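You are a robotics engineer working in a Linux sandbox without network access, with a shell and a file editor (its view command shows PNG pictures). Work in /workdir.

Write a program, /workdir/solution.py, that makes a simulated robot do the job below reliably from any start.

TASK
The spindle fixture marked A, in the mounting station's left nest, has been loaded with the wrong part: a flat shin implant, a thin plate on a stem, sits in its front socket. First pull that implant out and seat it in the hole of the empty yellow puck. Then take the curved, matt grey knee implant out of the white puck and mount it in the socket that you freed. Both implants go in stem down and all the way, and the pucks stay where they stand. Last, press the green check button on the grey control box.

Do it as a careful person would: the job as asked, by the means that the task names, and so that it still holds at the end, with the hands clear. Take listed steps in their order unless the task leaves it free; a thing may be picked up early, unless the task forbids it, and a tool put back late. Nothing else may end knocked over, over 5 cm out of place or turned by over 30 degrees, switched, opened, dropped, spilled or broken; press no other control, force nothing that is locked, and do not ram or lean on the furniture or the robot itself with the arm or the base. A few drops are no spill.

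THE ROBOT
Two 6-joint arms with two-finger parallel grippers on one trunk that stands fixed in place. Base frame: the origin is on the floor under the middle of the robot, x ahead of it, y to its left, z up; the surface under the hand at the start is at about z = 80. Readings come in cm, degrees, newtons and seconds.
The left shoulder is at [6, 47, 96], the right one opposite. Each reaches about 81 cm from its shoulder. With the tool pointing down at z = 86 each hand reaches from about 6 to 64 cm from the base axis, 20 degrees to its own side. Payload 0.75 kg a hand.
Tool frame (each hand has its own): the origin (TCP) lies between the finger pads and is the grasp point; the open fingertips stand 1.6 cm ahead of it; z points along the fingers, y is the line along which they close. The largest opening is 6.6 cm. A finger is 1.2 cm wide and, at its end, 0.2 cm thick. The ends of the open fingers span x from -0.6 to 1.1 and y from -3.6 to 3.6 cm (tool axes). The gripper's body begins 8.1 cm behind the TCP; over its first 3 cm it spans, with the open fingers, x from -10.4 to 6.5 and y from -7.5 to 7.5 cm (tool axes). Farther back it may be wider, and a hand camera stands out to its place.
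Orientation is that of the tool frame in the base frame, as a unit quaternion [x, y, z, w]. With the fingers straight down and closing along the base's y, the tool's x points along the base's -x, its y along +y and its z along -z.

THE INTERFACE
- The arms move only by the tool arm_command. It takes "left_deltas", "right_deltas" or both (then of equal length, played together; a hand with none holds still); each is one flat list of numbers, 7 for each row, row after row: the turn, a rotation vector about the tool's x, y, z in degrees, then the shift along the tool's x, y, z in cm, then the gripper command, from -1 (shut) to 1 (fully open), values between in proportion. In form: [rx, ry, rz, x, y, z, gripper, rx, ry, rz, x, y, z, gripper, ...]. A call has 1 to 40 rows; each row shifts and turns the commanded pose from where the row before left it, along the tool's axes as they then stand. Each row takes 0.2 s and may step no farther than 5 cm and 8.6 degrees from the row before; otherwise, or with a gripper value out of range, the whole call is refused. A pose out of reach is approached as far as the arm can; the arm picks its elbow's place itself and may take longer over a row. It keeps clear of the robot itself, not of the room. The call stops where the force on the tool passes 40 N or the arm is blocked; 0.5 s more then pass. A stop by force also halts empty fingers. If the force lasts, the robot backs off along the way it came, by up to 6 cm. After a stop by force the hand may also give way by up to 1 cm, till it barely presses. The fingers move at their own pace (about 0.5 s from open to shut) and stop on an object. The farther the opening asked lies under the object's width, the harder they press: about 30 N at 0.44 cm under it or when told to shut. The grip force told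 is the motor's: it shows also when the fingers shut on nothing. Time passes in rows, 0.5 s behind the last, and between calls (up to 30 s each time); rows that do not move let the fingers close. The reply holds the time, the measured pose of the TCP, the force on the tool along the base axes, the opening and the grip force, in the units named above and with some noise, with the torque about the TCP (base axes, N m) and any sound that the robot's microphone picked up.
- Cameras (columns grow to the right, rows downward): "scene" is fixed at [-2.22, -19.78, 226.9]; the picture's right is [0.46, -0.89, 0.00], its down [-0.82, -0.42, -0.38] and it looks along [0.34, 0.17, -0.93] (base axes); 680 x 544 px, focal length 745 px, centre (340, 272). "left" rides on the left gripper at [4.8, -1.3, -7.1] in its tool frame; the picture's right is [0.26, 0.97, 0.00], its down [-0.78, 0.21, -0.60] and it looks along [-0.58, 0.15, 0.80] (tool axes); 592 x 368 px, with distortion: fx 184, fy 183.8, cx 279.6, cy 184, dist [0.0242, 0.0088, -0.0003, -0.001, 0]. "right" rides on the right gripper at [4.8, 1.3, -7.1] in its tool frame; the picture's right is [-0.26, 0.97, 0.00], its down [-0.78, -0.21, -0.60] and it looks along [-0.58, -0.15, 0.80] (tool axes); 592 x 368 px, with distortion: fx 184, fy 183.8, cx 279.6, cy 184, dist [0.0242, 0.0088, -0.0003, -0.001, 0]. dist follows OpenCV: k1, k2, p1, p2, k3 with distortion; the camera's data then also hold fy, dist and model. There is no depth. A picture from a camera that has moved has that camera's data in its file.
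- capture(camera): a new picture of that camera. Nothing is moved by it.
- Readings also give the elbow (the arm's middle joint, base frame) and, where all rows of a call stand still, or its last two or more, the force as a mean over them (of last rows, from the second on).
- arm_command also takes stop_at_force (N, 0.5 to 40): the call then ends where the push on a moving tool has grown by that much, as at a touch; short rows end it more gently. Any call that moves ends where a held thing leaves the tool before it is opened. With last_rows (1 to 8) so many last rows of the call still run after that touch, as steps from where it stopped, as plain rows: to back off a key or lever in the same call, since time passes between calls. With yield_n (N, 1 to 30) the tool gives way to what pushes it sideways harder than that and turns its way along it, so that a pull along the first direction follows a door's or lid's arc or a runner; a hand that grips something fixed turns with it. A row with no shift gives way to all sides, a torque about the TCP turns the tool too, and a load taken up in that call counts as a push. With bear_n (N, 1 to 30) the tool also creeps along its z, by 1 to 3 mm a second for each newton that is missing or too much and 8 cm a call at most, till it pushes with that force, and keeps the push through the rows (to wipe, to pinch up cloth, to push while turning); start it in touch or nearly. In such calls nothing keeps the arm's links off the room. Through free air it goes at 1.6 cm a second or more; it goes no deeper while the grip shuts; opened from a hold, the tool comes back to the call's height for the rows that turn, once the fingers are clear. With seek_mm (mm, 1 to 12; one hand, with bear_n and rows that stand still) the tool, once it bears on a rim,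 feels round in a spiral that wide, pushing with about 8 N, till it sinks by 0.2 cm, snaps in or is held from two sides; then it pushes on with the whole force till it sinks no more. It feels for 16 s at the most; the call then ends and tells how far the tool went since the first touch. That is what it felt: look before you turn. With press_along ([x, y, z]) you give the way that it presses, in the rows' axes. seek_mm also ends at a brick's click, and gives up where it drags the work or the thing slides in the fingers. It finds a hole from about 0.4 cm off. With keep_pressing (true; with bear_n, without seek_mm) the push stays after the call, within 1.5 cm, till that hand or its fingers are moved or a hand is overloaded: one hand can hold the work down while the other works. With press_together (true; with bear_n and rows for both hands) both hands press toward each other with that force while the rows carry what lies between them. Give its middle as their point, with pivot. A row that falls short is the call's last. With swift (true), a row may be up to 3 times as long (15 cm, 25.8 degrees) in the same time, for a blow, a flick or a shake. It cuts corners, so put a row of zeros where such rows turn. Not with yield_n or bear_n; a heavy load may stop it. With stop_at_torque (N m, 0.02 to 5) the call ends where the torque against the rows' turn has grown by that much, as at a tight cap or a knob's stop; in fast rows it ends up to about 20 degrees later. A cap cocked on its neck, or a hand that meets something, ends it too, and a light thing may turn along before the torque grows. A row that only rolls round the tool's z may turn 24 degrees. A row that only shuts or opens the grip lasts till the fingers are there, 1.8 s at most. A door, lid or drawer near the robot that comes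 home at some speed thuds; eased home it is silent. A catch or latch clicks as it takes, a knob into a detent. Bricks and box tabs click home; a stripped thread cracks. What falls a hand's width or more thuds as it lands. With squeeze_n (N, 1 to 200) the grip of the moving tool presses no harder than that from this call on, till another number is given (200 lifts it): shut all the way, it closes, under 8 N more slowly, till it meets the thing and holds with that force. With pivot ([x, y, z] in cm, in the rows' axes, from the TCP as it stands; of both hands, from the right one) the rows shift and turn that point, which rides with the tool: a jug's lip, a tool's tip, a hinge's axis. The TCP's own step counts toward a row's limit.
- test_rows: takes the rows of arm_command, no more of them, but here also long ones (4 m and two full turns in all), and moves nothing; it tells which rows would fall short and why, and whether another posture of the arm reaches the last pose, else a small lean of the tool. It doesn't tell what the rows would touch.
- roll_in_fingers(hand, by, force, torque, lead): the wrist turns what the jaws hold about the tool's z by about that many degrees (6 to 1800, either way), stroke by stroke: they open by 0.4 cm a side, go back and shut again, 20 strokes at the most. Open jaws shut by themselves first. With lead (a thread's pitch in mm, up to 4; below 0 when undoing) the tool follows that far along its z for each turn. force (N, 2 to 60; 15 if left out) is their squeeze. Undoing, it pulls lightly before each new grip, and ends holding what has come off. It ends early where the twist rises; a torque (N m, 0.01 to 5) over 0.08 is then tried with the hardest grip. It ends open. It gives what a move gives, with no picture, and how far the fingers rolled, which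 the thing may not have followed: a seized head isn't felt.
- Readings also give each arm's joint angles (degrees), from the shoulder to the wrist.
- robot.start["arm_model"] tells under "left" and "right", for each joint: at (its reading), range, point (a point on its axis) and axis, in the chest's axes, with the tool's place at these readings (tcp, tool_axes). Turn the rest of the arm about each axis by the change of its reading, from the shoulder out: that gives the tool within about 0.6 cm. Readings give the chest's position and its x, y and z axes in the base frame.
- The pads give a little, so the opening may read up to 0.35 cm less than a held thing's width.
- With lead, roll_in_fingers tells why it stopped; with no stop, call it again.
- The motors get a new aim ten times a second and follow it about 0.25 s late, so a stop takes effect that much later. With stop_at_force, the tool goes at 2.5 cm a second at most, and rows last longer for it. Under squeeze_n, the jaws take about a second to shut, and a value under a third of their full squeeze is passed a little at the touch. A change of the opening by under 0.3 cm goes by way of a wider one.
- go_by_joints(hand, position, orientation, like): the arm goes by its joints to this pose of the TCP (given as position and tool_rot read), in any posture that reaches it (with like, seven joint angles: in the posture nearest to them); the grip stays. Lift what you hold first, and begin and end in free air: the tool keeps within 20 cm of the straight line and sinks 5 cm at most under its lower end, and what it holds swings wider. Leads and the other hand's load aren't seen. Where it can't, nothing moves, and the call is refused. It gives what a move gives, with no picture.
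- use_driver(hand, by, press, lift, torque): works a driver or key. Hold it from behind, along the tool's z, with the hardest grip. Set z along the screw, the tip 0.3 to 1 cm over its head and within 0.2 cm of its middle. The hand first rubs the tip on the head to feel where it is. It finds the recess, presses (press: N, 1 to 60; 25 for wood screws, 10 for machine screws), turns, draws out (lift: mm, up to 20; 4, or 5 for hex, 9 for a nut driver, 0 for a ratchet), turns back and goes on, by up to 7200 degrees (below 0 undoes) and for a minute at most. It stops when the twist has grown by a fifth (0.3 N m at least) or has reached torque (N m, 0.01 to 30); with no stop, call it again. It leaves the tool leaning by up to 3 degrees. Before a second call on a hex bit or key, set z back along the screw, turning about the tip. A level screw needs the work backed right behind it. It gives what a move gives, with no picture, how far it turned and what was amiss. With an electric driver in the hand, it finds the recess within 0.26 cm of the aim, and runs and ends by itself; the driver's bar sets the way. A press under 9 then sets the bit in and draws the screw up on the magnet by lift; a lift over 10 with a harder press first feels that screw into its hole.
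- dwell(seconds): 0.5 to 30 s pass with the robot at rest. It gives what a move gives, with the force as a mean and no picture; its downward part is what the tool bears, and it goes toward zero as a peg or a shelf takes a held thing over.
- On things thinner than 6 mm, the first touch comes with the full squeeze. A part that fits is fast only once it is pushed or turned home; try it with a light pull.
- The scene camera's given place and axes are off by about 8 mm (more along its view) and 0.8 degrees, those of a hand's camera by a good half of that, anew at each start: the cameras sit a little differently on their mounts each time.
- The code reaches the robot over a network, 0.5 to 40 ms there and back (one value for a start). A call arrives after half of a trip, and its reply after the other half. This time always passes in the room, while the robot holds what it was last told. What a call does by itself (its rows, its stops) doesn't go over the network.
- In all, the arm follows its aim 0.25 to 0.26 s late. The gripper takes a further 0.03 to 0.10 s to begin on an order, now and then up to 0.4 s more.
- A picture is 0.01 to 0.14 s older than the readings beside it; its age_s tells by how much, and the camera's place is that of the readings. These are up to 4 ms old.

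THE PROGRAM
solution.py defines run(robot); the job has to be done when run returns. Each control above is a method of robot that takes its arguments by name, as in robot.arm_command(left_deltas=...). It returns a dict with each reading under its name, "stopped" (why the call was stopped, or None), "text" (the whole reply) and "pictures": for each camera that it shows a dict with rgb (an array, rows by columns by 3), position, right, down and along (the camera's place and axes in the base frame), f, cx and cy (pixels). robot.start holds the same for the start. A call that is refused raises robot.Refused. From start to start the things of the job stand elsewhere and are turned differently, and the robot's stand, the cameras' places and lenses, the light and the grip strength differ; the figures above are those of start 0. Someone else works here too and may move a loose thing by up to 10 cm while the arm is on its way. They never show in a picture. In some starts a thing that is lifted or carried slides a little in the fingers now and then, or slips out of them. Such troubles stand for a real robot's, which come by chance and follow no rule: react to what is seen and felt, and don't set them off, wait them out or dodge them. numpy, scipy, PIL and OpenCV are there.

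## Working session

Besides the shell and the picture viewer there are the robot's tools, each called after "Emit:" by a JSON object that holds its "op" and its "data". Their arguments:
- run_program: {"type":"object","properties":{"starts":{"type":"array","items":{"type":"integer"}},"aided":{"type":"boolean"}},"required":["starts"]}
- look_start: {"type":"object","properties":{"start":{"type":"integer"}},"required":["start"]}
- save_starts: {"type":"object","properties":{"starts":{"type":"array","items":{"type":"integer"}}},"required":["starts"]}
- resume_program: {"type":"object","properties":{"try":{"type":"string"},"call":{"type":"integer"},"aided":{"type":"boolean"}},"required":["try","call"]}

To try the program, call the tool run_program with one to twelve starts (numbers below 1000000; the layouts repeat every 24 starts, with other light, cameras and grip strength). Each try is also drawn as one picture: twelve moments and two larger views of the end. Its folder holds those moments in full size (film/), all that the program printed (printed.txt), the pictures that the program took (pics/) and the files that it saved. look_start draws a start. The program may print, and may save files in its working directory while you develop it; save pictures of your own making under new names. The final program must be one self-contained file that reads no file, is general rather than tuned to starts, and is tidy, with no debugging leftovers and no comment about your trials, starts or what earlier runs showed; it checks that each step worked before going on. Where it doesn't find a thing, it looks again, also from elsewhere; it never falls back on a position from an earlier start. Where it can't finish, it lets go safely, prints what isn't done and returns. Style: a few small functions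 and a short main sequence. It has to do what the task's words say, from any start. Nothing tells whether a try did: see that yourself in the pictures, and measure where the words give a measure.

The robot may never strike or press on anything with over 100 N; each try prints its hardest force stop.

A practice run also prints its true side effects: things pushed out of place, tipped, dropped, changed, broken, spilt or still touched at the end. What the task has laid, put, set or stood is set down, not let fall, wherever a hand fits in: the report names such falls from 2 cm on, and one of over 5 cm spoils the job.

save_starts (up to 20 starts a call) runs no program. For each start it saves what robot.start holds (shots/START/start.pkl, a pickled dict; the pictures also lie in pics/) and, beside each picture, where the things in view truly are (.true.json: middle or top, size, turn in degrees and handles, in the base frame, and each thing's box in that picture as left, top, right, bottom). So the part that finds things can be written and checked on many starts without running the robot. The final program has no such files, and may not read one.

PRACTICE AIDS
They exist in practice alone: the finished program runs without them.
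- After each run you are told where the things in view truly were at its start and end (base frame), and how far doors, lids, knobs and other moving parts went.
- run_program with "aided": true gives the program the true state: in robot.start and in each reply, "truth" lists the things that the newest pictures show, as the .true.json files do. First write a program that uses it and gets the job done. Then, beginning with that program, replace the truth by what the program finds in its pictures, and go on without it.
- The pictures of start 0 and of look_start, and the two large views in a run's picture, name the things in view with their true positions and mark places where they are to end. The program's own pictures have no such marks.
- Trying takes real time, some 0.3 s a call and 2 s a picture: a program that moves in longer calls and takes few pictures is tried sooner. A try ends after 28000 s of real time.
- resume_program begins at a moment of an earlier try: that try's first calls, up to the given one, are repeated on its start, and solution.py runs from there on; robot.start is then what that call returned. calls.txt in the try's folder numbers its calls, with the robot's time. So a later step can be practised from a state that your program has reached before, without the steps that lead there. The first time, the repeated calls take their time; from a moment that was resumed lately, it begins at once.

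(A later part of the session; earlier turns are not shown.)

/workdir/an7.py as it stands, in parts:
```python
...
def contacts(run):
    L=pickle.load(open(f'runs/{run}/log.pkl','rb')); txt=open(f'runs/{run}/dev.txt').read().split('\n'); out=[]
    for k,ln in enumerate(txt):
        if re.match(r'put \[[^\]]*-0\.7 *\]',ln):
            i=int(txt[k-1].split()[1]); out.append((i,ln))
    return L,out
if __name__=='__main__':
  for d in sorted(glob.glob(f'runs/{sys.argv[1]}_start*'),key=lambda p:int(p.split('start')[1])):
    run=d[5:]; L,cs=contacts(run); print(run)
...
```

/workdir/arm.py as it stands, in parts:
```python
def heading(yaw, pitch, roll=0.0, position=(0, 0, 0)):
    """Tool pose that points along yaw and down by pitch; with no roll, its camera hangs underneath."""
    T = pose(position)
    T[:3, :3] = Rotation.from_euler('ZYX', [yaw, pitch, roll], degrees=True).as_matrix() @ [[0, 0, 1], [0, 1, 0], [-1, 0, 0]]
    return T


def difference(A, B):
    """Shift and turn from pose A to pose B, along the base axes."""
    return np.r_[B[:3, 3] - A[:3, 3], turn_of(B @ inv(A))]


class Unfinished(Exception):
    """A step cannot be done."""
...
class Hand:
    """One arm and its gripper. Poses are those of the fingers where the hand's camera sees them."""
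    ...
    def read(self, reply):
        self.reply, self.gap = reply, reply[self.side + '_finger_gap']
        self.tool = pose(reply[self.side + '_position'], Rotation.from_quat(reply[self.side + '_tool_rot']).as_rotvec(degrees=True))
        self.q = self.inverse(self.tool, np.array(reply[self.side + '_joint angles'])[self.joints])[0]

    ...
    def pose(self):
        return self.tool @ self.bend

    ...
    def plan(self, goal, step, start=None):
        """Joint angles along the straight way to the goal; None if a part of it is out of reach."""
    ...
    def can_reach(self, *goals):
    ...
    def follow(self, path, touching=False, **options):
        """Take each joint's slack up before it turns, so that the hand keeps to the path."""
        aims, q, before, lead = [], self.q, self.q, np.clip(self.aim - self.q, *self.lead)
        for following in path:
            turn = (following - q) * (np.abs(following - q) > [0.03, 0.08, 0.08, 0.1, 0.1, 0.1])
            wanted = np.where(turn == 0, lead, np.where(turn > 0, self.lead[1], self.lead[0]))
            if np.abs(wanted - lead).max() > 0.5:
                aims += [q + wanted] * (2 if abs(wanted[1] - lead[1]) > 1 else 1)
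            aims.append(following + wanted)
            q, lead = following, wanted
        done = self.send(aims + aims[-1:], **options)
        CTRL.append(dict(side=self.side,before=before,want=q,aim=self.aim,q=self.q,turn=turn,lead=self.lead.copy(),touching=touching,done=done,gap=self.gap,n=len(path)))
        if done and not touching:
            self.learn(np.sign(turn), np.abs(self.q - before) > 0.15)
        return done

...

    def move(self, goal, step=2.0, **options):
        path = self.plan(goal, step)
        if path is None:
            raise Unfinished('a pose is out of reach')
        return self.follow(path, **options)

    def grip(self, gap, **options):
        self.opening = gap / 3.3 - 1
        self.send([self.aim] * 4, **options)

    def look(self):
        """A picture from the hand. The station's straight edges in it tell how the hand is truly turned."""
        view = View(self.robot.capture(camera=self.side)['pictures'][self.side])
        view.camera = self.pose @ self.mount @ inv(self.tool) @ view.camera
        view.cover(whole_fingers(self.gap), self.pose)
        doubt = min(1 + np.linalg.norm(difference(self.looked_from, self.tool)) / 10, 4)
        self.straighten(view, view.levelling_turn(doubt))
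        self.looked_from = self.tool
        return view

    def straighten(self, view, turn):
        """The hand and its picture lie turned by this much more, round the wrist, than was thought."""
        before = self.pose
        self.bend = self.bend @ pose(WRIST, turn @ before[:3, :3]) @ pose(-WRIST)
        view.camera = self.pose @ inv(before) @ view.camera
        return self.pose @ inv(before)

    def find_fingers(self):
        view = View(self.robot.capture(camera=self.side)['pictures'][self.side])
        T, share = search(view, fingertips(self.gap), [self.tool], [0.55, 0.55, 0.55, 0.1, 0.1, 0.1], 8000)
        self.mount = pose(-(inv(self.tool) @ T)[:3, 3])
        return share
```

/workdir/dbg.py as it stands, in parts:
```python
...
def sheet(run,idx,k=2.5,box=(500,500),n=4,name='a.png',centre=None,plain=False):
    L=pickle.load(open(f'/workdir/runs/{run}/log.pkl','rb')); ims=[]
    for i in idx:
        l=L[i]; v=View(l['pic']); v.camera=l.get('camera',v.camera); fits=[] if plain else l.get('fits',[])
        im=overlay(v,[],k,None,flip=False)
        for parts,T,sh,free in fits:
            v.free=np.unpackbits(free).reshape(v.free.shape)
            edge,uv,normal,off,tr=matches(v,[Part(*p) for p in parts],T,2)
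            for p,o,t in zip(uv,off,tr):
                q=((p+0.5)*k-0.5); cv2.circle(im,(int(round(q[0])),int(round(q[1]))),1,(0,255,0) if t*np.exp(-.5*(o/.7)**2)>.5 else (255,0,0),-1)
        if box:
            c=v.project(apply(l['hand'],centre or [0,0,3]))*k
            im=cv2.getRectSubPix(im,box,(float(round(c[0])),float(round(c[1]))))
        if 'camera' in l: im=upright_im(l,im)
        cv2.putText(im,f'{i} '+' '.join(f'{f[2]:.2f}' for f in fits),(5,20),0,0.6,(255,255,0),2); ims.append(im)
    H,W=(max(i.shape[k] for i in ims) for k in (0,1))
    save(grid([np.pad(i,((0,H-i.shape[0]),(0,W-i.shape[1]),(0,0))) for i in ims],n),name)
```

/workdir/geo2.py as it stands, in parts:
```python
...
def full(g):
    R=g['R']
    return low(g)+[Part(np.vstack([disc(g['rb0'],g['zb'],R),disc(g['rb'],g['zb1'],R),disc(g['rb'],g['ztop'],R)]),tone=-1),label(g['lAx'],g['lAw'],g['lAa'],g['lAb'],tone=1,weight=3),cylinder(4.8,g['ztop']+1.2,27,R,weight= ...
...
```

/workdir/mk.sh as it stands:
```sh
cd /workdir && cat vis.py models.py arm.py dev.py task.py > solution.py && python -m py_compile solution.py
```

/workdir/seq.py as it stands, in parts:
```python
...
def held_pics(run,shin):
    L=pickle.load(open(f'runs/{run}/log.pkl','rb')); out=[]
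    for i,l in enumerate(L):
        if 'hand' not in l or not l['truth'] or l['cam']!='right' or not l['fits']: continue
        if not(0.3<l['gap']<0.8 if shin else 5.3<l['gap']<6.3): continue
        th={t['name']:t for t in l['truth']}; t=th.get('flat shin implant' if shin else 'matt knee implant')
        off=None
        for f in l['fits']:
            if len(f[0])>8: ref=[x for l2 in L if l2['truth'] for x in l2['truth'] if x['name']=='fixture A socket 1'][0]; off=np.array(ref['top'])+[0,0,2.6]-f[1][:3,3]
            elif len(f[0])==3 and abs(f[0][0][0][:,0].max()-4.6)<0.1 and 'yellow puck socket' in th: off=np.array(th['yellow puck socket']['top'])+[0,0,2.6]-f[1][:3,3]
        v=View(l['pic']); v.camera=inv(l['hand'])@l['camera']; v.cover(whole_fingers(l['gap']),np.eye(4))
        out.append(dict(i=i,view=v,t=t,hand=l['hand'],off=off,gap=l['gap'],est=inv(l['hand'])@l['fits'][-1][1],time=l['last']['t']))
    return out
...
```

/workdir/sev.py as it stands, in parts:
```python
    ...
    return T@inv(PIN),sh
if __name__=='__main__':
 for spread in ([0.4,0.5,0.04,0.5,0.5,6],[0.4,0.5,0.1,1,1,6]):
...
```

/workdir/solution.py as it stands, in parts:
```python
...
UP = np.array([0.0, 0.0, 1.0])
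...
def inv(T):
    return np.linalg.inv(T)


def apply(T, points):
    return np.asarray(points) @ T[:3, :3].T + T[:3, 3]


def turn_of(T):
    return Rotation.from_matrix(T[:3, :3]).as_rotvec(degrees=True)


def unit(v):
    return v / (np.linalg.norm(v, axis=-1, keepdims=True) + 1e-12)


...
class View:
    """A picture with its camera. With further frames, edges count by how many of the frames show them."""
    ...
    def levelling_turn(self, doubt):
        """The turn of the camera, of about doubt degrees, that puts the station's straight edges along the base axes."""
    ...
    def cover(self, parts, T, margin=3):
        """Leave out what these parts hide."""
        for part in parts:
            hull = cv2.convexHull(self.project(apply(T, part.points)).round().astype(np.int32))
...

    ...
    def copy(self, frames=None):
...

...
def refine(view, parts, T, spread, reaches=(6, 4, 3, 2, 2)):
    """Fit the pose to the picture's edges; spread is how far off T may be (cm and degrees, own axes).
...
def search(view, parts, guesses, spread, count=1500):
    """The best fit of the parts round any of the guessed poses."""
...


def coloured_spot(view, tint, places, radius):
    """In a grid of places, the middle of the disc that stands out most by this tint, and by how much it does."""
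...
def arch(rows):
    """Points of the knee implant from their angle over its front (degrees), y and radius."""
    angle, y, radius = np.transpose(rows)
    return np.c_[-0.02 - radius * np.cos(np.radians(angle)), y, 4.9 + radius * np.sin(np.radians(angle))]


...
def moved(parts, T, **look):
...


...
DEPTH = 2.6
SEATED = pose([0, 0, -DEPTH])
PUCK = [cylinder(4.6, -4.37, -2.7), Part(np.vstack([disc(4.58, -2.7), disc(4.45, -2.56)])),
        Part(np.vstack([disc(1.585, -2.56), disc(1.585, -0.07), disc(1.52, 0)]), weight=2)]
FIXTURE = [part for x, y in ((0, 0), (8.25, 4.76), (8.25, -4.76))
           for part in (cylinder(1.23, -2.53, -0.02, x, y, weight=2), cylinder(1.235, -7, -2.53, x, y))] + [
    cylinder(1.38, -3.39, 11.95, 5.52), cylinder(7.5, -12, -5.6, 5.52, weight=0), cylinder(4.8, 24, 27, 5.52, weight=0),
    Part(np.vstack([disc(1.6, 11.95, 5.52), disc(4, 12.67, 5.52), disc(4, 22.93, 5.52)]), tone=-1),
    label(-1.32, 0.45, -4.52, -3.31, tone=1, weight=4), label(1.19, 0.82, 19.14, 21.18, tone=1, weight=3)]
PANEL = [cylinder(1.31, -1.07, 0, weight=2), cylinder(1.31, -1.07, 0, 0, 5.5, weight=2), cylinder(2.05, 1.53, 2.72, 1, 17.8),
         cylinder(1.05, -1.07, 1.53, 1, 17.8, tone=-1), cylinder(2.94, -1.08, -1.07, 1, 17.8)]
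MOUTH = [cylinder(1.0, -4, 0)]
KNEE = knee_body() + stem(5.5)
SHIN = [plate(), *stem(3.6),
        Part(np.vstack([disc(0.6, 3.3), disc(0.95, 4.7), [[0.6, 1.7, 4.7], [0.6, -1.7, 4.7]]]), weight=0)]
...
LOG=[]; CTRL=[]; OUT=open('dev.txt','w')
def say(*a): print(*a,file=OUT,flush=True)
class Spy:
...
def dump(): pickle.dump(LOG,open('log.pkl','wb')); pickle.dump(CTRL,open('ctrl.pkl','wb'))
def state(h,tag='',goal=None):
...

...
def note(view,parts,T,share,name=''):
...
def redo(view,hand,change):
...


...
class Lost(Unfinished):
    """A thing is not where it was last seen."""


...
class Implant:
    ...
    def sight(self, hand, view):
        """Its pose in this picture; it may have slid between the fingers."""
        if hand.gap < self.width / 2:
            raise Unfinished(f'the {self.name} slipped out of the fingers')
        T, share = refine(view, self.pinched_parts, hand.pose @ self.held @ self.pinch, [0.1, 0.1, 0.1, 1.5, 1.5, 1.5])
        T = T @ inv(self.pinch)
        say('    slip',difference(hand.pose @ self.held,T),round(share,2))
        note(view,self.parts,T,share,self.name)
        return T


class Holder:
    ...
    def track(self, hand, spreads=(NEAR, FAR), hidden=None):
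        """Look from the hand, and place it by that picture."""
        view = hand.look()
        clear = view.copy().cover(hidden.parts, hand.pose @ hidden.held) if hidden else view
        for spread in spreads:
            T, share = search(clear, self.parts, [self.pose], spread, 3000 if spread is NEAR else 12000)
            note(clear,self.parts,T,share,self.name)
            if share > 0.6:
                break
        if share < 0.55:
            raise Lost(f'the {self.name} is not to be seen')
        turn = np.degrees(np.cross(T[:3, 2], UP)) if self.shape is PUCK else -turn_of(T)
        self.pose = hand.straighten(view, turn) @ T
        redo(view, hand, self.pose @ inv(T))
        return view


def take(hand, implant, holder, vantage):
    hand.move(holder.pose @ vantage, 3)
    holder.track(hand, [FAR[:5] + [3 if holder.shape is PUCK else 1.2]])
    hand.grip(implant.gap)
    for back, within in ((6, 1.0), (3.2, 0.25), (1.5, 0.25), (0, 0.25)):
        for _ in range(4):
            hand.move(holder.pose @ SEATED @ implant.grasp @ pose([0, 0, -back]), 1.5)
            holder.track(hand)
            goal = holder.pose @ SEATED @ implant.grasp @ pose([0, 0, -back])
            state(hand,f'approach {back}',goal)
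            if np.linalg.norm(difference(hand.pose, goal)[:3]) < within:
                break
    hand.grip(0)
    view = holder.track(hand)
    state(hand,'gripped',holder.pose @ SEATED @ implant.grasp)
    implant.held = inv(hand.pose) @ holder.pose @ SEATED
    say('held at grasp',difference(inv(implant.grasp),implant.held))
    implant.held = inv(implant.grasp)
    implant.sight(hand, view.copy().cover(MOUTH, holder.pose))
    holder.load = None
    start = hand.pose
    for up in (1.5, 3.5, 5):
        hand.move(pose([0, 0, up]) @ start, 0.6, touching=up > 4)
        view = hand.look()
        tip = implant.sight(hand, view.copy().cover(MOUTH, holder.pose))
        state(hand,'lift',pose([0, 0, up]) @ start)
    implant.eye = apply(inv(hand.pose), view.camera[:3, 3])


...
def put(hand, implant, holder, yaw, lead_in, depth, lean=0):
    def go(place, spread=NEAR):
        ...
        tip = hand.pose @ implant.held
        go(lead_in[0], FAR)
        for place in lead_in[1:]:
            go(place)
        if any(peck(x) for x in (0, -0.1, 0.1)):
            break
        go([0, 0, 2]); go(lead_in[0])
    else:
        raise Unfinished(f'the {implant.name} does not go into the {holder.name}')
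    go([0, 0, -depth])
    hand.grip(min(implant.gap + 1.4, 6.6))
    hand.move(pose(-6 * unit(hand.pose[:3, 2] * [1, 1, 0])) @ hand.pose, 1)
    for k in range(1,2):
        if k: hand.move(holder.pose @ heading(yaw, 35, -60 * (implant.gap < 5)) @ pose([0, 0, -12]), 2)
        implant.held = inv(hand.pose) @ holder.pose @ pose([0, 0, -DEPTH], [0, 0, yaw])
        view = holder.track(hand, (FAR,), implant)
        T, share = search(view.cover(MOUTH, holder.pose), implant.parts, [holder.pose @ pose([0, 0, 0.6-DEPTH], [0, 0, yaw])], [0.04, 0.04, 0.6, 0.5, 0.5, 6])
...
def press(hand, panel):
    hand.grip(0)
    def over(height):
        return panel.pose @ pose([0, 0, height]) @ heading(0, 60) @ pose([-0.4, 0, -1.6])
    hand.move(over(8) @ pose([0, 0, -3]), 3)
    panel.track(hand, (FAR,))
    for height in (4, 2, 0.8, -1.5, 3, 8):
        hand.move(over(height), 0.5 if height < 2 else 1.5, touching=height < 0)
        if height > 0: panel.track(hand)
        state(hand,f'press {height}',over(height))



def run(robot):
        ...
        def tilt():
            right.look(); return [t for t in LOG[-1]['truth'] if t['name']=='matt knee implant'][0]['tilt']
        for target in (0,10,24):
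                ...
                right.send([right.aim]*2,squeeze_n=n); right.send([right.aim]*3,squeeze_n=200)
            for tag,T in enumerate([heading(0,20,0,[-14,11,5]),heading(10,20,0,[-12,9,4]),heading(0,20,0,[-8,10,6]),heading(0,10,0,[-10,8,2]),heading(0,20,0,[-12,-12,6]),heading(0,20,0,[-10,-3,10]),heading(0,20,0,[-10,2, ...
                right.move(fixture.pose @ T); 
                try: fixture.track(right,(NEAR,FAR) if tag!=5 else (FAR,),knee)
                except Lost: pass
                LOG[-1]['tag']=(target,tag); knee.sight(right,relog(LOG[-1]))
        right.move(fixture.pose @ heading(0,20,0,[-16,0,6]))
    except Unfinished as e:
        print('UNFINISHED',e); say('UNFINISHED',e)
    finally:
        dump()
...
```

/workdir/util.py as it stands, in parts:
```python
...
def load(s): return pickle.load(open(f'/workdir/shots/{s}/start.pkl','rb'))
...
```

```bash
cd /workdir && cat > task.py <<'EOF'


YELLOW, GREEN = [[1, 0, -1], [0, 1, -1]], [[-1, 1, 0], [0, 1, -1]]
NEAR, FAR = [0.35, 0.35, 0.35, 0.6, 0.6, 0.6], [1.3, 1.3, 1.3, 1.2, 1.2, 1.2]
PARK = heading(10, 45, 0, [28, -58, 112])
TABLE = 80.0


class Lost(Unfinished):
    """A thing is not where it was last seen."""


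class Implant:
    """How an implant is gripped and put in, and how it lies in the hand (held: its pose in the hand's frame)."""

    def __init__(self, name, parts, grasp, width, pinch, slides, play, entry, depth):
        self.name, self.parts, self.grasp, self.width, self.entry, self.depth = name, parts, grasp, width, entry, depth
        self.pinch, self.slides, self.play = pose(pinch), slides, play
        self.held, self.clearness = None, 0.0

    def check_held(self, hand):
        if abs(hand.gap - self.width) > 0.4 * self.width:
            raise Unfinished(f'the {self.name} slipped out of the fingers')

    def measure(self, hand, views):
        """Find how it lies in the hand now. It stands still in these pictures while the background moves."""
        stack = views[-1].copy([view.rgb for view in views])
        gripped = hand.pose @ inv(self.grasp) @ self.pinch
        T, share = search(stack, moved(self.parts, inv(self.pinch)), [gripped @ slide for slide in self.slides], self.play, 3000)
        self.held = inv(hand.pose) @ T @ inv(self.pinch)
        self.clearness = self.match(hand, views[-1])
        say('MEASURE', self.name, (inv(gripped) @ T)[:3, 3], turn_of(inv(gripped) @ T).round(1), 'tip', (self.grasp @ self.held)[:3, 3], round(share, 2), round(self.clearness, 2))  #D
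        note(views[-1], self.parts, hand.pose @ self.held, share, self.name)  #D
        return turn_of(inv(gripped) @ T)[1], share

    def match(self, hand, view):
        return refine(view, self.parts, hand.pose @ self.held, [0.01] * 6, (2,))[1]

    def has_slid(self, hand, view, holder):
        share = self.match(hand, view.copy().cover(MOUTH, holder.pose))
        note(view, self.parts, hand.pose @ self.held, share, self.name)  #D
        return share < self.clearness - 0.22

    def seen_in(self, holder, view, yaw):
        """How far short of the hole's bottom it stands, and how well the picture bears that out."""
        guess = holder.pose @ pose([0, 0, 0.6 - DEPTH], [0, 0, yaw])
        T, share = search(view.copy().cover(MOUTH, holder.pose), self.parts, [guess], [0.04, 0.04, 0.35, 0.5, 0.5, 4])
        say('SEEN', self.name, difference(holder.pose @ SEATED, T), round(share, 2))  #D
        return (T - holder.pose)[2, 3] + DEPTH, share


class Holder:
    """A puck, the fixture or the control box. area: x from, x to, y from, y to and z of where to look for it."""

    def __init__(self, name, shape, area, tint=None, load=None):
        self.name, self.shape, self.area, self.tint, self.load = name, shape, area, tint, load
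        self.pose = None

    @property
    def parts(self):
        return self.shape + (moved(self.load.parts, SEATED) if self.load else [])

    def places(self, step):
        x0, x1, y0, y1, z = self.area
        x, y = np.meshgrid(np.arange(x0, x1, step), np.arange(y0, y1, step))
        return np.dstack([x, y, np.full(x.shape, z)])

    def spot(self, view):
        """Find it roughly, anywhere in its area."""
        if self.tint:
            drop, radius = (2.1, 4.6) if self.shape is PUCK else (0, 1.3)
            self.pose = pose([0, 0, drop]) @ coloured_spot(view, self.tint, self.places(0.25) - [0, 0, drop], radius)[0]
        else:
            guesses = [pose(place) for place in self.places(12).reshape(-1, 3)]
            self.pose, share = search(view, self.parts, guesses, [3, 3, 0.3, 0.1, 0.1, 0.3], 3000)
        say('spot', self.name, self.pose[:3, 3], '' if self.tint else round(share, 2))  #D

    def track(self, hand, spreads=(NEAR, FAR), carried=None):
        """Look from the hand, and place it by that picture."""
        if carried:
            carried.check_held(hand)
        view = hand.look()
        clear = view.copy().cover(carried.parts, hand.pose @ carried.held) if carried else view
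        for spread in spreads:
            T, share = search(clear, self.parts, [self.pose], spread, 3000 if spread is NEAR else 12000)
            note(clear, self.parts, T, share, self.name)  #D
            if share > 0.6:
                break
        if share < 0.55:
            raise Lost(f'the {self.name} is not to be seen')
        self.pose = hand.straighten(view, np.degrees(np.cross(T[:3, 2], UP)) if self.shape is PUCK else -turn_of(T)) @ T
        redo(view, hand, self.pose @ inv(T))  #D
        return view


def scene_view(robot):
    view = View(robot.capture(camera='scene')['pictures']['scene'])
    eye = view.camera[:3, 3]
    view.camera = pose(eye, view.levelling_turn(1.0)) @ pose(-eye) @ view.camera
    return view


def lift(hand, by, step=2.0):
    hand.move(pose([0, 0, by]) @ hand.pose, step)


def back_off(hand, by):
    hand.move(pose(-by * unit(hand.pose[:3, 2] * [1, 1, 0])) @ hand.pose, 1.2)


def take(hand, implant, holder, vantage):
    """Grip the implant and pull it straight up out of its hole."""
    hand.move(holder.pose @ vantage, 3)
    holder.track(hand, [FAR[:5] + [3 if holder.shape is PUCK else 1.2]])
    hand.grip(min(implant.width + 2.1, 6.6))
    for back, within in ((6, 1.0), (3.2, 0.25), (1.5, 0.25), (0, 0.25)):
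        place = SEATED @ implant.grasp @ pose([0, 0, -back])
        for _ in range(4):
            hand.move(holder.pose @ place, 1.5)
            holder.track(hand)
            state(hand, f'approach {back}', holder.pose @ place)  #D
            if np.linalg.norm(difference(hand.pose, holder.pose @ place)[:3]) < within:
                break
    hand.grip(0)
    implant.check_held(hand)
    implant.held, holder.load = inv(implant.grasp), None
    start = hand.pose
    for height in (1.5, 3.5, 5):
        hand.move(pose([0, 0, height]) @ start, 0.6, touching=height > 4)
        hand.look()
        state(hand, 'lift', pose([0, 0, height]) @ start)  #D
    implant.check_held(hand)


def rehang(hand, implant, over):
    """The knee implant has swung in the fingers: point them so that it hangs as it was gripped, and ease the grip."""
    say('REHANG')  #D
    before = hand.pose
    back_off(hand, 8)
    clear = hand.pose
    hand.move(heading(10, 76, 0, over))
    hand.grip(0, squeeze_n=9)
    hand.grip(0, squeeze_n=200)
    state(hand, 'rehung')  #D
    implant.held = inv(implant.grasp)
    hand.move(clear)


def put(hand, implant, holder, yaw, lead_in, spare=None):
    """Lower the stem into the hole, feeling a little farther round the aim after each miss, and let go."""
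    def guide(place, spreads=(NEAR, FAR)):
        goal = pose(turn=[0, 0, yaw]) @ pose(place) @ implant.entry
        hand.move(holder.pose @ goal @ inv(implant.held), 1 if place[2] > 1 else 0.5, touching=place[2] < 0)
        view = holder.track(hand, spreads, implant)
        off = inv(holder.pose @ goal) @ hand.pose @ implant.held
        state(hand, f'put {np.round(place, 2)} off {off[:3, 3]} {turn_of(off).round(1)}')  #D
        LOG[-1].update(place=place, tip=hand.pose @ implant.held, hole=holder.pose, yaw=yaw, name=implant.name)  #D
        return view, off[:3, 3]

    def peck(x, y):
        for z, tries, sideways, short in ((1.3, 1, 9, 9), (0.5, 3, 0.13, 9), (-0.7, 1, 9, 0.4), (-implant.depth, 1, 9, 0.8)):
            for _ in range(tries):
                view, off = guide([x, y, z])
                if implant.has_slid(hand, view, holder) or off[2] > short:
                    return False
                if np.linalg.norm(off[:2]) < sideways:
                    break
        implant.seen_in(holder, view, yaw)  #D
        return True

    aims = [0.08 * k ** 0.5 * np.array([1.3 * np.cos(2.4 * k), np.sin(2.4 * k)]) for k in range(18)]
    for _ in range(12):
        swing, share = implant.measure(hand, [guide(place, (FAR,) if place is lead_in[0] else (NEAR, FAR))[0] for place in lead_in])
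        if spare is not None and (swing > 12 or share < 0.6):
            rehang(hand, implant, spare)
            continue
        if peck(*aims.pop(0)) or peck(*aims.pop(0)):
            break
        guide([0, 0, 2.3])
        if not aims:
            raise Unfinished(f'the {implant.name} does not go into the {holder.name}')
    else:
        raise Unfinished(f'the {implant.name} keeps sliding in the fingers')
    hand.grip(min(implant.width + 3.5, 6.6))
    back_off(hand, 6)
    implant.held = inv(hand.pose) @ holder.pose @ pose([0, 0, -DEPTH], [0, 0, yaw])
    view = hand.look()
    T, share = search(view.copy().cover(implant.parts, hand.pose @ implant.held), holder.parts, [holder.pose], FAR, 12000)
    holder.pose = T
    short, share = implant.seen_in(holder, view, yaw)
    implant.held, holder.load = None, implant


def free_yaw(hand, implant, holder, other):
    """The direction from which the hand reaches the puck and keeps clear of the other one."""
    for yaw in sorted(range(-70, 20, 10), key=lambda yaw: abs(yaw + 32)):
        goal = holder.pose @ pose([0, 0, -DEPTH], [0, 0, yaw]) @ implant.entry @ inv(implant.held)
        body = apply(goal, [[x, 0, z] for x in (-10.4, -5, 0, 6.5) for z in (-8, -13, -19)])
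        clear = np.linalg.norm(body - other.pose[:3, 3], axis=1).min() > 7.5
        if clear and hand.can_reach(pose([0, 0, 13]) @ goal, goal, goal @ pose([0, 0, -6])):
            say('yaw', yaw)  #D
            return yaw
    raise Lost(f'the {holder.name} is out of reach')


def press(hand, panel):
    def over(height):
        return panel.pose @ pose([0, 0, height]) @ heading(0, 60) @ pose([-0.4, 0, -1.6])
    hand.grip(0)
    hand.move(over(8) @ pose([0, 0, -3]), 3)
    panel.track(hand, (FAR,))
    for depth in (1.5, 2, 2.5):
        for height in (4, 2, 0.8):
            hand.move(over(height), 0.5 if height < 2 else 1.5)
            panel.track(hand)
            state(hand, f'press {height}', over(height))  #D
        hand.move(over(-depth), 0.5, touching=True)
        clicked = 'click' in hand.reply['text']
        hand.move(over(4), 1.5)
        if clicked:
            return
    raise Unfinished('the check button does not click')


def run(robot):
    robot = Spy(robot)  #D
    try:
        right, left = Hand(robot, 'right'), Hand(robot, 'left')
        shin = Implant('shin implant', SHIN, pose([-0.2, 0, 4.965]) @ heading(0, 0, -90) @ pose([-1.7, 0, -1.6]), 0.53,
                       [-0.6, 1.3, 4.965], [pose([x, 0, 0]) for x in (0, 0.8)], [0.4, 0.5, 0.05, 0.6, 0.6, 6],
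                       pose([0.1, 0.06, 0], [0, 3.5, 0]), 1.8)
        knee = Implant('knee implant', KNEE, pose([0, 0, 4.9]) @ heading(0, 20) @ pose([0.2, 0, -2.0]), 5.65,
                       [-2.15, 0, 5.95], [pose([0, 0, -z], [0, a, 0]) for z in (0.3, 1.3) for a in (-9, 3, 15)],
                       [0.2, 0.07, 0.3, 1, 3.2, 1], pose(), 2.8)
        fixture = Holder('fixture', FIXTURE, (60, 80, -40, 5, 105.6), load=shin)
        yellow = Holder('yellow puck', PUCK, (24, 70, -65, 10, 84.6), YELLOW)
        white = Holder('white puck', PUCK, (36, 62, -40, 15, 84.6), load=knee)
        panel = Holder('control box', PANEL, (40, 80, 0, 70, 87.4), GREEN)
        view = scene_view(robot)
        for holder in (fixture, yellow, white, panel):
            holder.spot(view)
        right.find_fingers()
        right.look()
        right.move(fixture.pose @ heading(0, 30, 0, [-18, -3, 8]), 3)
        take(right, shin, fixture, heading(0, 0, -90, [-11, -1.5, 4]))
        right.move(pose([-10, 0, 1]) @ right.pose)
        for attempt in range(3):
            try:
                put(right, shin, yellow, free_yaw(right, shin, yellow, white), [[0, 0, 8], [0, 0, 5], [0, 0, 2.5]])
                break
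            except Lost as e:
                say('LOST', e); lift(right, 12); right.move(heading(0, 0, -90, [35, -60, 110])); view = scene_view(robot); yellow.spot(view); white.spot(view)
        lift(right, 10)
        right.grip(6.6)
        for attempt in range(3):
            try:
                take(right, knee, white, heading(0, 45, 0, [-6, 0, 13]))
                break
            except Lost as e:
                say('LOST', e); lift(right, 8); right.move(PARK); white.spot(scene_view(robot))
        lift(right, 12)
        spare = right.pose[:3, 3] + [0, -5, 0]
        right.move(fixture.pose @ pose([-15, 0, 8]) @ inv(knee.held))
        put(right, knee, fixture, 10, [[-8, 0, 2.5], [-3, 0, 2.2], [-0.5, 0, 2]], spare)
        right.move(PARK, 3)
        left.find_fingers()
        left.look()
        home = left.pose
        press(left, panel)
        left.move(home, 3)
    except Unfinished as e:
        print('UNFINISHED', e); say('UNFINISHED', e)
        right.look(); robot.dwell(seconds=1); right.look(); robot.capture(camera='scene')
    finally:
        dump()
EOF
cat > rep.py <<'EOF'
import sys,re,glob
from dbg import *
def errs(d):
    L=pickle.load(open(d+'/log.pkl','rb')); out={}
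    for i,l in enumerate(L):
        if 'tip' not in l or not l['truth']: continue
        th={t['name']:t for t in l['truth']}; shin=l['name'][0]=='s'
        t=th.get('flat shin implant' if shin else 'matt knee implant'); h=th.get('yellow puck socket' if shin else 'fixture A socket 1')
        if not t or not h: continue
        R=pose(turn=[0,0,l['yaw']])[:3,:3]; m=[-0.15,0,2.6] if shin else [0,0,3.9]
        est=apply(l['tip'],m)-l['hole'][:3,3]; tr=np.array(t['centre'])-np.array(h['top'])-[0,0,2.6]
        out.setdefault(l['name'][:4],[]).append(np.r_[i,l['place'],(est-tr)@R,t['tilt'],np.degrees(np.arccos(min(1,l['tip'][2,2]))),tr@R-m,(l['tip'][:3,3]-l['hole'][:3,3])@R])
    return {k:np.array(v) for k,v in out.items()}
if __name__=='__main__':
  for d in sorted(glob.glob(f'runs/{sys.argv[1]}_start*'),key=lambda p:int(p.split('start')[1])):
    try: txt=open(d+'/dev.txt').read()
    except Exception as e: print(d,e); continue
    pecks=[len(re.findall(r'^put \[[^\]]*-0\.7 *\].*gap '+g,txt,re.M)) for g in ('0','[56]')]
    print(d[5:],'pecks',pecks,'t',open(d+'/calls.txt').read().split('\n')[-2].split()[1],[l[:100] for l in txt.split('\n') if re.search('!!|UNF|LOST|REHANG',l) and 'click' not in l])
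    if len(sys.argv)>2:
        for l in txt.split('\n'):
            if re.match('SEEN|MEAS',l): print('     ',re.sub(' +',' ',l).replace(' implant',''))
    for k,v in errs(d).items():
        v=v[np.abs(v[:,3]-0.5)<0.01]
        if len(v): print('     ',k,len(v),'bias',v[:,4:7].mean(0),'sd',v[:,4:7].std(0),'tilt',v[:,7].max())
EOF
python - <<'EOF'
import re
s=open('/workdir/arm.py').read()
s=s.replace("gap=self.gap,n=len(path)))\n","gap=self.gap,n=len(path)))  #D\n")
s=s.replace('''    def move(self, goal, step=2.0, **options):
        path = self.plan(goal, step)
        if path is None:
            raise Unfinished('a pose is out of reach')
        return self.follow(path, **options)
''','''    def move(self, goal, step=2.0, touching=False, **options):
        """Go straight to the goal. The joints' friction alone can stop a call, so a free move gets a slower second try."""
        for pace in (step, step / 2):
            path = self.plan(goal, pace)
            if path is None:
                raise Unfinished('a pose is out of reach')
            if self.follow(path, touching, **options) or touching:
                return
''')
open('/workdir/arm.py','w').write(s)
EOF
sh mk.sh && python -c "import ast;ast.parse(open('solution.py').read())"
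```

```text
(no output)
```

Emit:
{"op": "run_program", "data": {"starts": [12,13,14,18], "aided": true}}

```text
start 12: the program ran to its end; ended at 312 s after 246 calls; force stops 0; side effects: casting is still touched; picture: runs/023_start12/film.png
truly, at the start (base frame, cm): flat shin implant middle [69.3, -24.0, 105.6], turned -90.0 degrees; yellow puck socket top [42.0, -43.6, 82.0], turned 172.0 degrees; matt knee implant middle [44.0, -16.0, 85.9], turned -90.0 degrees; fixture A socket 1 top [69.5, -24.0, 103.0], turned -90.0 degrees; check button middle [61.7, 30.0, 86.8], slid to -0.0 (shut 0.0, open 0.5); emergency stop button middle [62.7, 47.8, 88.7], slid to 0.0 (shut 0.0, open 0.9); nest selector switch middle [62.0, 41.5, 87.1], turned to -40.0 degrees (shut -40.0, open 40.0); turn button middle [61.7, 35.5, 86.8], slid to -0.0 (shut 0.0, open 0.5)
truly, at the end (base frame, cm): flat shin implant middle [41.9, -43.4, 84.6], turned -123.0 degrees; yellow puck socket top [42.1, -43.6, 82.0], turned 172.0 degrees; matt knee implant middle [69.5, -24.2, 112.0], turned -79.0 degrees; check button middle [61.7, 30.0, 86.8], slid to -0.0 (shut 0.0, open 0.5); spindle fixture middle [75.0, -24.0, 119.0], turned -90.0 degrees; left turning nest middle [75.0, -24.0, 95.9], turned to -0.1 degrees (shut 0.0, open 360.0); catch tray middle [60.5, -25.0, 80.7], turned -90.0 degrees; right turning nest middle [75.0, -56.0, 95.9], turned to 0.0 degrees (shut 0.0, open 360.0); spindle fixture middle [86.5, 6.0, 101.0], turned -70.0 degrees; hold-down plate middle [75.2, -24.0, 152.3], slid to -0.0 (shut 0.0, open 8.0); carrier puck middle [44.0, -16.0, 82.3], turned -90.0 degrees; emergency stop button middle [62.7, 47.8, 88.7], slid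 to 0.0 (shut 0.0, open 0.9); nest selector switch middle [62.0, 41.5, 87.1], turned to -40.0 degrees (shut -40.0, open 40.0); turn button middle [61.7, 35.5, 86.8], slid to -0.0 (shut 0.0, open 0.5)
truly, parts that move: check button slides from 0 (shut) to 5 (open) mm: -0 at the start, -0 to -0 on the way, -0 at the end; emergency stop button slides from 0 (shut) to 9 (open) mm: 0 at the start, 0 to 0 on the way, 0 at the end; nest selector switch turns from -40 (shut) to 40 (open) degrees: -40 at the start, -40 to -40 on the way, -40 at the end; turn button slides from 0 (shut) to 5 (open) mm: -0 at the start, -0 to -0 on the way, -0 at the end; left turning nest turns from 0 (shut) to 360 (open) degrees: -0 at the start, -0.1 to -0 on the way, -0.1 at the end; right turning nest turns from 0 (shut) to 360 (open) degrees: 0 at the start, 0 to 0 on the way, 0 at the end; middle table drawer slides from 0 (shut) to 380 (open) mm: 0 at the start, 0 to 0 on the way, 0 at the end; hold-down plate slides from 0 (shut) to 80 (open) mm: -0 at the start, -0 to -0 on the way, -0 at the end
UNFINISHED the knee implant does not go into the fixture

start 13: the program ran to its end; ended at 43 s after 31 calls; force stops 0; side effects: tibial is still touched; picture: runs/023_start13/film.png
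truly, at the start (base frame, cm): flat shin implant middle [69.4, -19.0, 105.6], turned -90.0 degrees; yellow puck socket top [48.8, -37.8, 82.0], turned 19.0 degrees; matt knee implant middle [44.0, -11.0, 85.9], turned -90.0 degrees; check button middle [61.7, 35.0, 86.8], slid to -0.0 (shut 0.0, open 0.5); carrier puck middle [48.8, -37.8, 82.3], turned 19.0 degrees; emergency stop button middle [62.7, 52.8, 88.7], slid to 0.0 (shut 0.0, open 0.9); nest selector switch middle [62.0, 46.5, 87.1], turned to -40.0 degrees (shut -40.0, open 40.0); turn button middle [61.7, 40.5, 86.8], slid to -0.0 (shut 0.0, open 0.5)
truly, at the end (base frame, cm): flat shin implant middle [48.4, -37.4, 108.4], turned -122.0 degrees; yellow puck socket top [48.8, -37.8, 82.0], turned 19.0 degrees; matt knee implant middle [44.0, -11.0, 85.9], turned -90.0 degrees; fixture A socket 1 top [69.5, -19.0, 103.0], turned -90.0 degrees; check button middle [61.7, 35.0, 86.8], slid to -0.0 (shut 0.0, open 0.5); carrier puck middle [48.8, -37.8, 82.3], turned 19.0 degrees; spindle fixture middle [75.0, -19.0, 119.0], turned -90.0 degrees; right turning nest middle [75.0, -51.0, 95.9], turned to 0.0 degrees (shut 0.0, open 360.0); left turning nest middle [75.0, -19.0, 95.9], turned to -0.0 degrees (shut 0.0, open 360.0); catch tray middle [60.5, -20.0, 80.7], turned -90.0 degrees; catch tray middle [60.5, -52.0, 80.7], turned -90.0 degrees; carrier puck middle [44.0, -11.0, 82.3], turned -90.0 degrees; emergency stop button middle [62.7, 52.8, 88.7], slid to 0.0 (shut 0.0, open 0.9); nest selector switch middle [62.0, 46.5, 87.1], turned to -40.0 degrees (shut -40.0, open 40.0); turn button middle [61.7, 40.5, 86.8], slid to -0.0 (shut 0.0, open 0.5)
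truly, parts that move: check button slides from 0 (shut) to 5 (open) mm: -0 at the start, -0 to -0 on the way, -0 at the end; emergency stop button slides from 0 (shut) to 9 (open) mm: 0 at the start, 0 to 0 on the way, 0 at the end; nest selector switch turns from -40 (shut) to 40 (open) degrees: -40 at the start, -40 to -40 on the way, -40 at the end; turn button slides from 0 (shut) to 5 (open) mm: -0 at the start, -0 to -0 on the way, -0 at the end; left turning nest turns from 0 (shut) to 360 (open) degrees: -0 at the start, -0 to -0 on the way, -0 at the end; right turning nest turns from 0 (shut) to 360 (open) degrees: 0 at the start, 0 to 0 on the way, 0 at the end; middle table drawer slides from 0 (shut) to 380 (open) mm: 0 at the start, 0 to 0 on the way, 0 at the end; hold-down plate slides from 0 (shut) to 80 (open) mm: -0 at the start, -0 to -0 on the way, -0 at the end
UNFINISHED a pose is out of reach

start 14: the program ran to its end; ended at 101 s after 75 calls; force stops 0; side effects: casting is still touched; picture: runs/023_start14/film.png
truly, at the start (base frame, cm): flat shin implant middle [74.4, -24.0, 105.6], turned -90.0 degrees; yellow puck socket top [41.9, -40.0, 82.0], turned -118.0 degrees; matt knee implant middle [49.0, -16.0, 85.9], turned -90.0 degrees; fixture A socket 1 top [74.5, -24.0, 103.0], turned -90.0 degrees; check button middle [66.7, 30.0, 86.8], slid to -0.0 (shut 0.0, open 0.5); carrier puck middle [41.9, -40.0, 82.3], turned -118.0 degrees
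truly, at the end (base frame, cm): matt knee implant middle [68.7, -24.9, 111.2], turned -81.0 degrees; check button middle [66.7, 30.0, 86.8], slid to -0.0 (shut 0.0, open 0.5); spindle fixture middle [80.0, -24.0, 119.0], turned -90.0 degrees; left turning nest middle [80.0, -24.0, 95.9], turned to -0.0 degrees (shut 0.0, open 360.0); catch tray middle [65.5, -25.0, 80.7], turned -90.0 degrees; right turning nest middle [80.0, -56.0, 95.9], turned to 0.0 degrees (shut 0.0, open 360.0); carrier puck middle [49.0, -16.0, 82.3], turned -90.0 degrees; spindle fixture middle [91.5, 6.0, 101.0], turned -70.0 degrees; hold-down plate middle [80.2, -24.0, 152.3], slid to -0.0 (shut 0.0, open 8.0)
truly, parts that move: check button slides from 0 (shut) to 5 (open) mm: -0 at the start, -0 to -0 on the way, -0 at the end; left turning nest turns from 0 (shut) to 360 (open) degrees: -0 at the start, -0 to -0 on the way, -0 at the end; right turning nest turns from 0 (shut) to 360 (open) degrees: 0 at the start, 0 to 0 on the way, 0 at the end; middle table drawer slides from 0 (shut) to 380 (open) mm: 0 at the start, 0 to 0 on the way, 0 at the end; hold-down plate slides from 0 (shut) to 80 (open) mm: -0 at the start, -0 to -0 on the way, -0 at the end; main switch turns from 0 (shut) to 90 (open) degrees: 90 at the start, 90 to 90 on the way, 90 at the end; left table drawer slides from 0 (shut) to 380 (open) mm: 0 at the start, 0 to 0 on the way, 0 at the end
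UNFINISHED the fixture is not to be seen

start 18: the program ran to its end; ended at 47 s after 33 calls; force stops 0; side effects: tibial is still touched; picture: runs/023_start18/film.png
truly, at the start (base frame, cm): flat shin implant middle [69.4, -14.0, 105.6], turned -90.0 degrees; yellow puck socket top [37.0, -26.7, 82.0], turned 56.0 degrees; matt knee implant middle [44.0, -6.0, 85.9], turned -90.0 degrees; fixture A socket 1 top [69.5, -14.0, 103.0], turned -90.0 degrees; check button middle [61.7, 40.0, 86.8], slid to -0.0 (shut 0.0, open 0.5); carrier puck middle [37.0, -26.7, 82.3], turned 56.0 degrees; turn button middle [61.7, 45.5, 86.8], slid to -0.0 (shut 0.0, open 0.5); nest selector switch middle [62.0, 51.5, 87.1], turned to -40.0 degrees (shut -40.0, open 40.0); emergency stop button middle [62.7, 57.8, 88.7], slid to 0.0 (shut 0.0, open 0.9)
truly, at the end (base frame, cm): flat shin implant middle [39.0, -27.4, 102.9], turned -123.0 degrees; yellow puck socket top [37.0, -26.7, 82.0], turned 56.0 degrees; matt knee implant middle [44.0, -6.0, 85.9], turned -90.0 degrees; fixture A socket 1 top [69.5, -14.0, 103.0], turned -90.0 degrees; check button middle [61.7, 40.0, 86.8], slid to -0.0 (shut 0.0, open 0.5); carrier puck middle [37.0, -26.7, 82.3], turned 56.0 degrees; carrier puck middle [44.0, -6.0, 82.3], turned -90.0 degrees; catch tray middle [60.5, -15.0, 80.7], turned -90.0 degrees; left turning nest middle [75.0, -14.0, 95.9], turned to 0.0 degrees (shut 0.0, open 360.0); catch tray middle [60.5, -47.0, 80.7], turned -90.0 degrees; middle table drawer middle [47.0, -19.3, 66.5], slid to 0.0 (shut 0.0, open 38.0); spindle fixture middle [75.0, -14.0, 119.0], turned -90.0 degrees; right turning nest middle [75.0, -46.0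, 95.9], turned to 0.0 degrees (shut 0.0, open 360.0); turn button middle [61.7, 45.5, 86.8], slid to -0.0 (shut 0.0, open 0.5); nest selector switch middle [62.0, 51.5, 87.1], turned to -40.0 degrees (shut -40.0, open 40.0); emergency stop button middle [62.7, 57.8, 88.7], slid to 0.0 (shut 0.0, open 0.9)
truly, parts that move: check button slides from 0 (shut) to 5 (open) mm: -0 at the start, -0 to -0 on the way, -0 at the end; turn button slides from 0 (shut) to 5 (open) mm: -0 at the start, -0 to -0 on the way, -0 at the end; nest selector switch turns from -40 (shut) to 40 (open) degrees: -40 at the start, -40 to -40 on the way, -40 at the end; emergency stop button slides from 0 (shut) to 9 (open) mm: 0 at the start, 0 to 0 on the way, 0 at the end; left turning nest turns from 0 (shut) to 360 (open) degrees: -0 at the start, -0 to -0 on the way, 0 at the end; right turning nest turns from 0 (shut) to 360 (open) degrees: 0 at the start, 0 to 0 on the way, 0 at the end; hold-down plate slides from 0 (shut) to 80 (open) mm: -0 at the start, -0 to -0 on the way, -0 at the end; middle table drawer slides from 0 (shut) to 380 (open) mm: 0 at the start, 0 to 0 on the way, 0 at the end
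UNFINISHED a pose is out of reach
```

```bash
cd /workdir && python rep.py 023 v; grep -v "fit" runs/023_start13/dev.txt | tail -4 | cut -c1-200; grep -v "fit" runs/023_start18/dev.txt | tail -4| cut -c1-200; tail -12 runs/023_start14/dev.txt| cut -c1-200
```

```text
023_start12 pecks [1, 14] t 312.4 ['REHANG', 'UNFINISHED the knee implant does not go into the fixture']
      MEASURE shin [0.08 0.01 0.08] [ 0.7 0.7 -0.8] tip [-0. 0.07 0.05] 0.63 0.54
      SEEN shin [ 0.04 0.04 0.84 0.5 0.67 -21.56] 0.51
      SEEN shin [ -0.06 0.01 0.83 0.63 -0.98 -23.5 ] 0.48
      MEASURE knee [-0.08 0.1 0.07] [ 1.3 0.3 -0.7] tip [-0.11 0.21 0.06] 0.67 0.6
      MEASURE knee [-0.12 0.06 0.05] [0.9 1.7 2.3] tip [-0.3 0.24 -0.01] 0.67 0.62
      MEASURE knee [-0.06 -0.04 0.08] [ 1. 2.5 -0.8] tip [-0.32 0.04 -0.01] 0.72 0.49
      MEASURE knee [0.12 0.01 0.08] [ 1.5 -0. -0.4] tip [0.12 0.14 0.08] 0.66 0.62
      MEASURE knee [-0.06 0.08 0.07] [1.1 3.3 1.6] tip [-0.41 0.25 -0.05] 0.59 0.5
      MEASURE knee [-0.08 0.09 0.09] [1.1 4.4 1.8] tip [-0.54 0.27 -0.05] 0.71 0.57
      MEASURE knee [-0.05 -0.04 0.09] [ 0.9 4.7 -0.3] tip [-0.54 0.04 -0.07] 0.71 0.62
      MEASURE knee [-0.08 0.12 0.08] [ 1.2 4.9 -0.7] tip [-0.6 0.22 -0.08] 0.73 0.54
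      MEASURE knee [-0.08 0.13 0.08] [ 1.7 6.1 -0.8] tip [-0.73 0.29 -0.11] 0.69 0.7
      MEASURE knee [-0.11 0.09 0.09] [ 1.5 6.2 -0.8] tip [-0.76 0.22 -0.11] 0.75 0.71
      shin 1 bias [0.03 0.07 0.06] sd [0. 0. 0.] tilt 3.0
023_start13 pecks [0, 0] t 42.5 ['LOST the yellow puck is not to be seen', 'UNFINISHED a pose is out of reach']
023_start14 pecks [1, 0] t 101.1 ['UNFINISHED the fixture is not to be seen']
      MEASURE shin [0.22 0.27 0.07] [-0.3 1. 1. ] tip [0.16 0.26 0.07] 0.73 0.7
      SEEN shin [ -0.04 -0.03 0.45 0.18 -0.72 -21.74] 0.66
      SEEN shin [ 0.03 -0.1 0.82 1.08 0.19 -31.58] 0.57
      shin 1 bias [0.19 0.09 0.03] sd [0. 0. 0.] tilt 3.0
023_start18 pecks [0, 0] t 47.0 ['LOST the yellow puck is not to be seen', 'UNFINISHED a pose is out of reach']
lift # 22 t 28.9 [ 67.8 -17.9 112.7] [ 0.08  0.05 -0.1   0.26  0.26  0.05] F [ 1  2 -9] gap 0.52 q [  35   33   66 -101   36   15]
yaw -30
LOST the yellow puck is not to be seen
UNFINISHED a pose is out of reach
yaw -30
put [0 0 8] off [-2.24 -0.14  2.02] [ 3.3 -1.8  3.8] # 26 t 38.5 [ 37.  -24.3  98.6]  F [4 3 4] gap 0.5 q [ 67  20 121 -80  91  52]
LOST the yellow puck is not to be seen
UNFINISHED a pose is out of reach
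  fit 24 white puck [ 49.16 -15.77  84.39] [-0.1  0.   0.6] 0.83
approach 1.5 # 56 t 76.5 [ 45.7 -15.8  87.6] [-0.12 -0.03 -0.12 -0.05 -0.11  0.35] F [-10 -10   5] gap 6.62 q [  56   30  115 -110   55  143]
  fit 25 white puck [ 49.17 -15.77  84.44] [-0.1 -0.1  0.3] 0.75
approach 0 # 58 t 78.2 [ 47.3 -15.7  87.2] [ 0.07  0.03 -0.03 -0.    0.07  0.46] F [ -9 -10   4] gap 6.62 q [  54   32  113 -111   54  142]
lift # 61 t 82.0 [ 47.3 -15.8  87.8] [-0.04 -0.09 -0.79 -0.27  0.65 -0.39] F [ -2  -3 -13] gap 5.64 q [  54   30  112 -109   53  140]
lift # 63 t 84.4 [ 47.4 -15.7  90.8] [0.11 0.06 0.18 0.28 0.31 0.06] F [ 3  5 -4] gap 5.81 q [  54   26  112 -106   51  136]
lift # 65 t 85.8 [ 47.2 -15.7  91.9] [-0.07  0.08 -0.24  0.05  0.19  0.09] F [  6   6 -12] gap 5.81 q [  54   25  112 -105   51  134]
  fit 29 fixture [ 74.36 -23.6  105.66] [-0.2  1.8 -0.6] 0.56
put [-8.   0.   2.5] off [ 0.67  0.35 -0.08] [ 0.3 -3.2  1.2] # 69 t 94.9 [ 65.3 -24.6 114.3]  F [-19  -9  -7] gap 5.84 q [ 25  18  78 -45  20  45]
  fit 30 fixture [ 75.45 -23.54 105.94] [-0.2 -0.5  1.2] 0.42
  fit 30 fixture [ 74.83 -23.54 105.43] [-0.1 -0.3  0.3] 0.51
UNFINISHED the fixture is not to be seen
```

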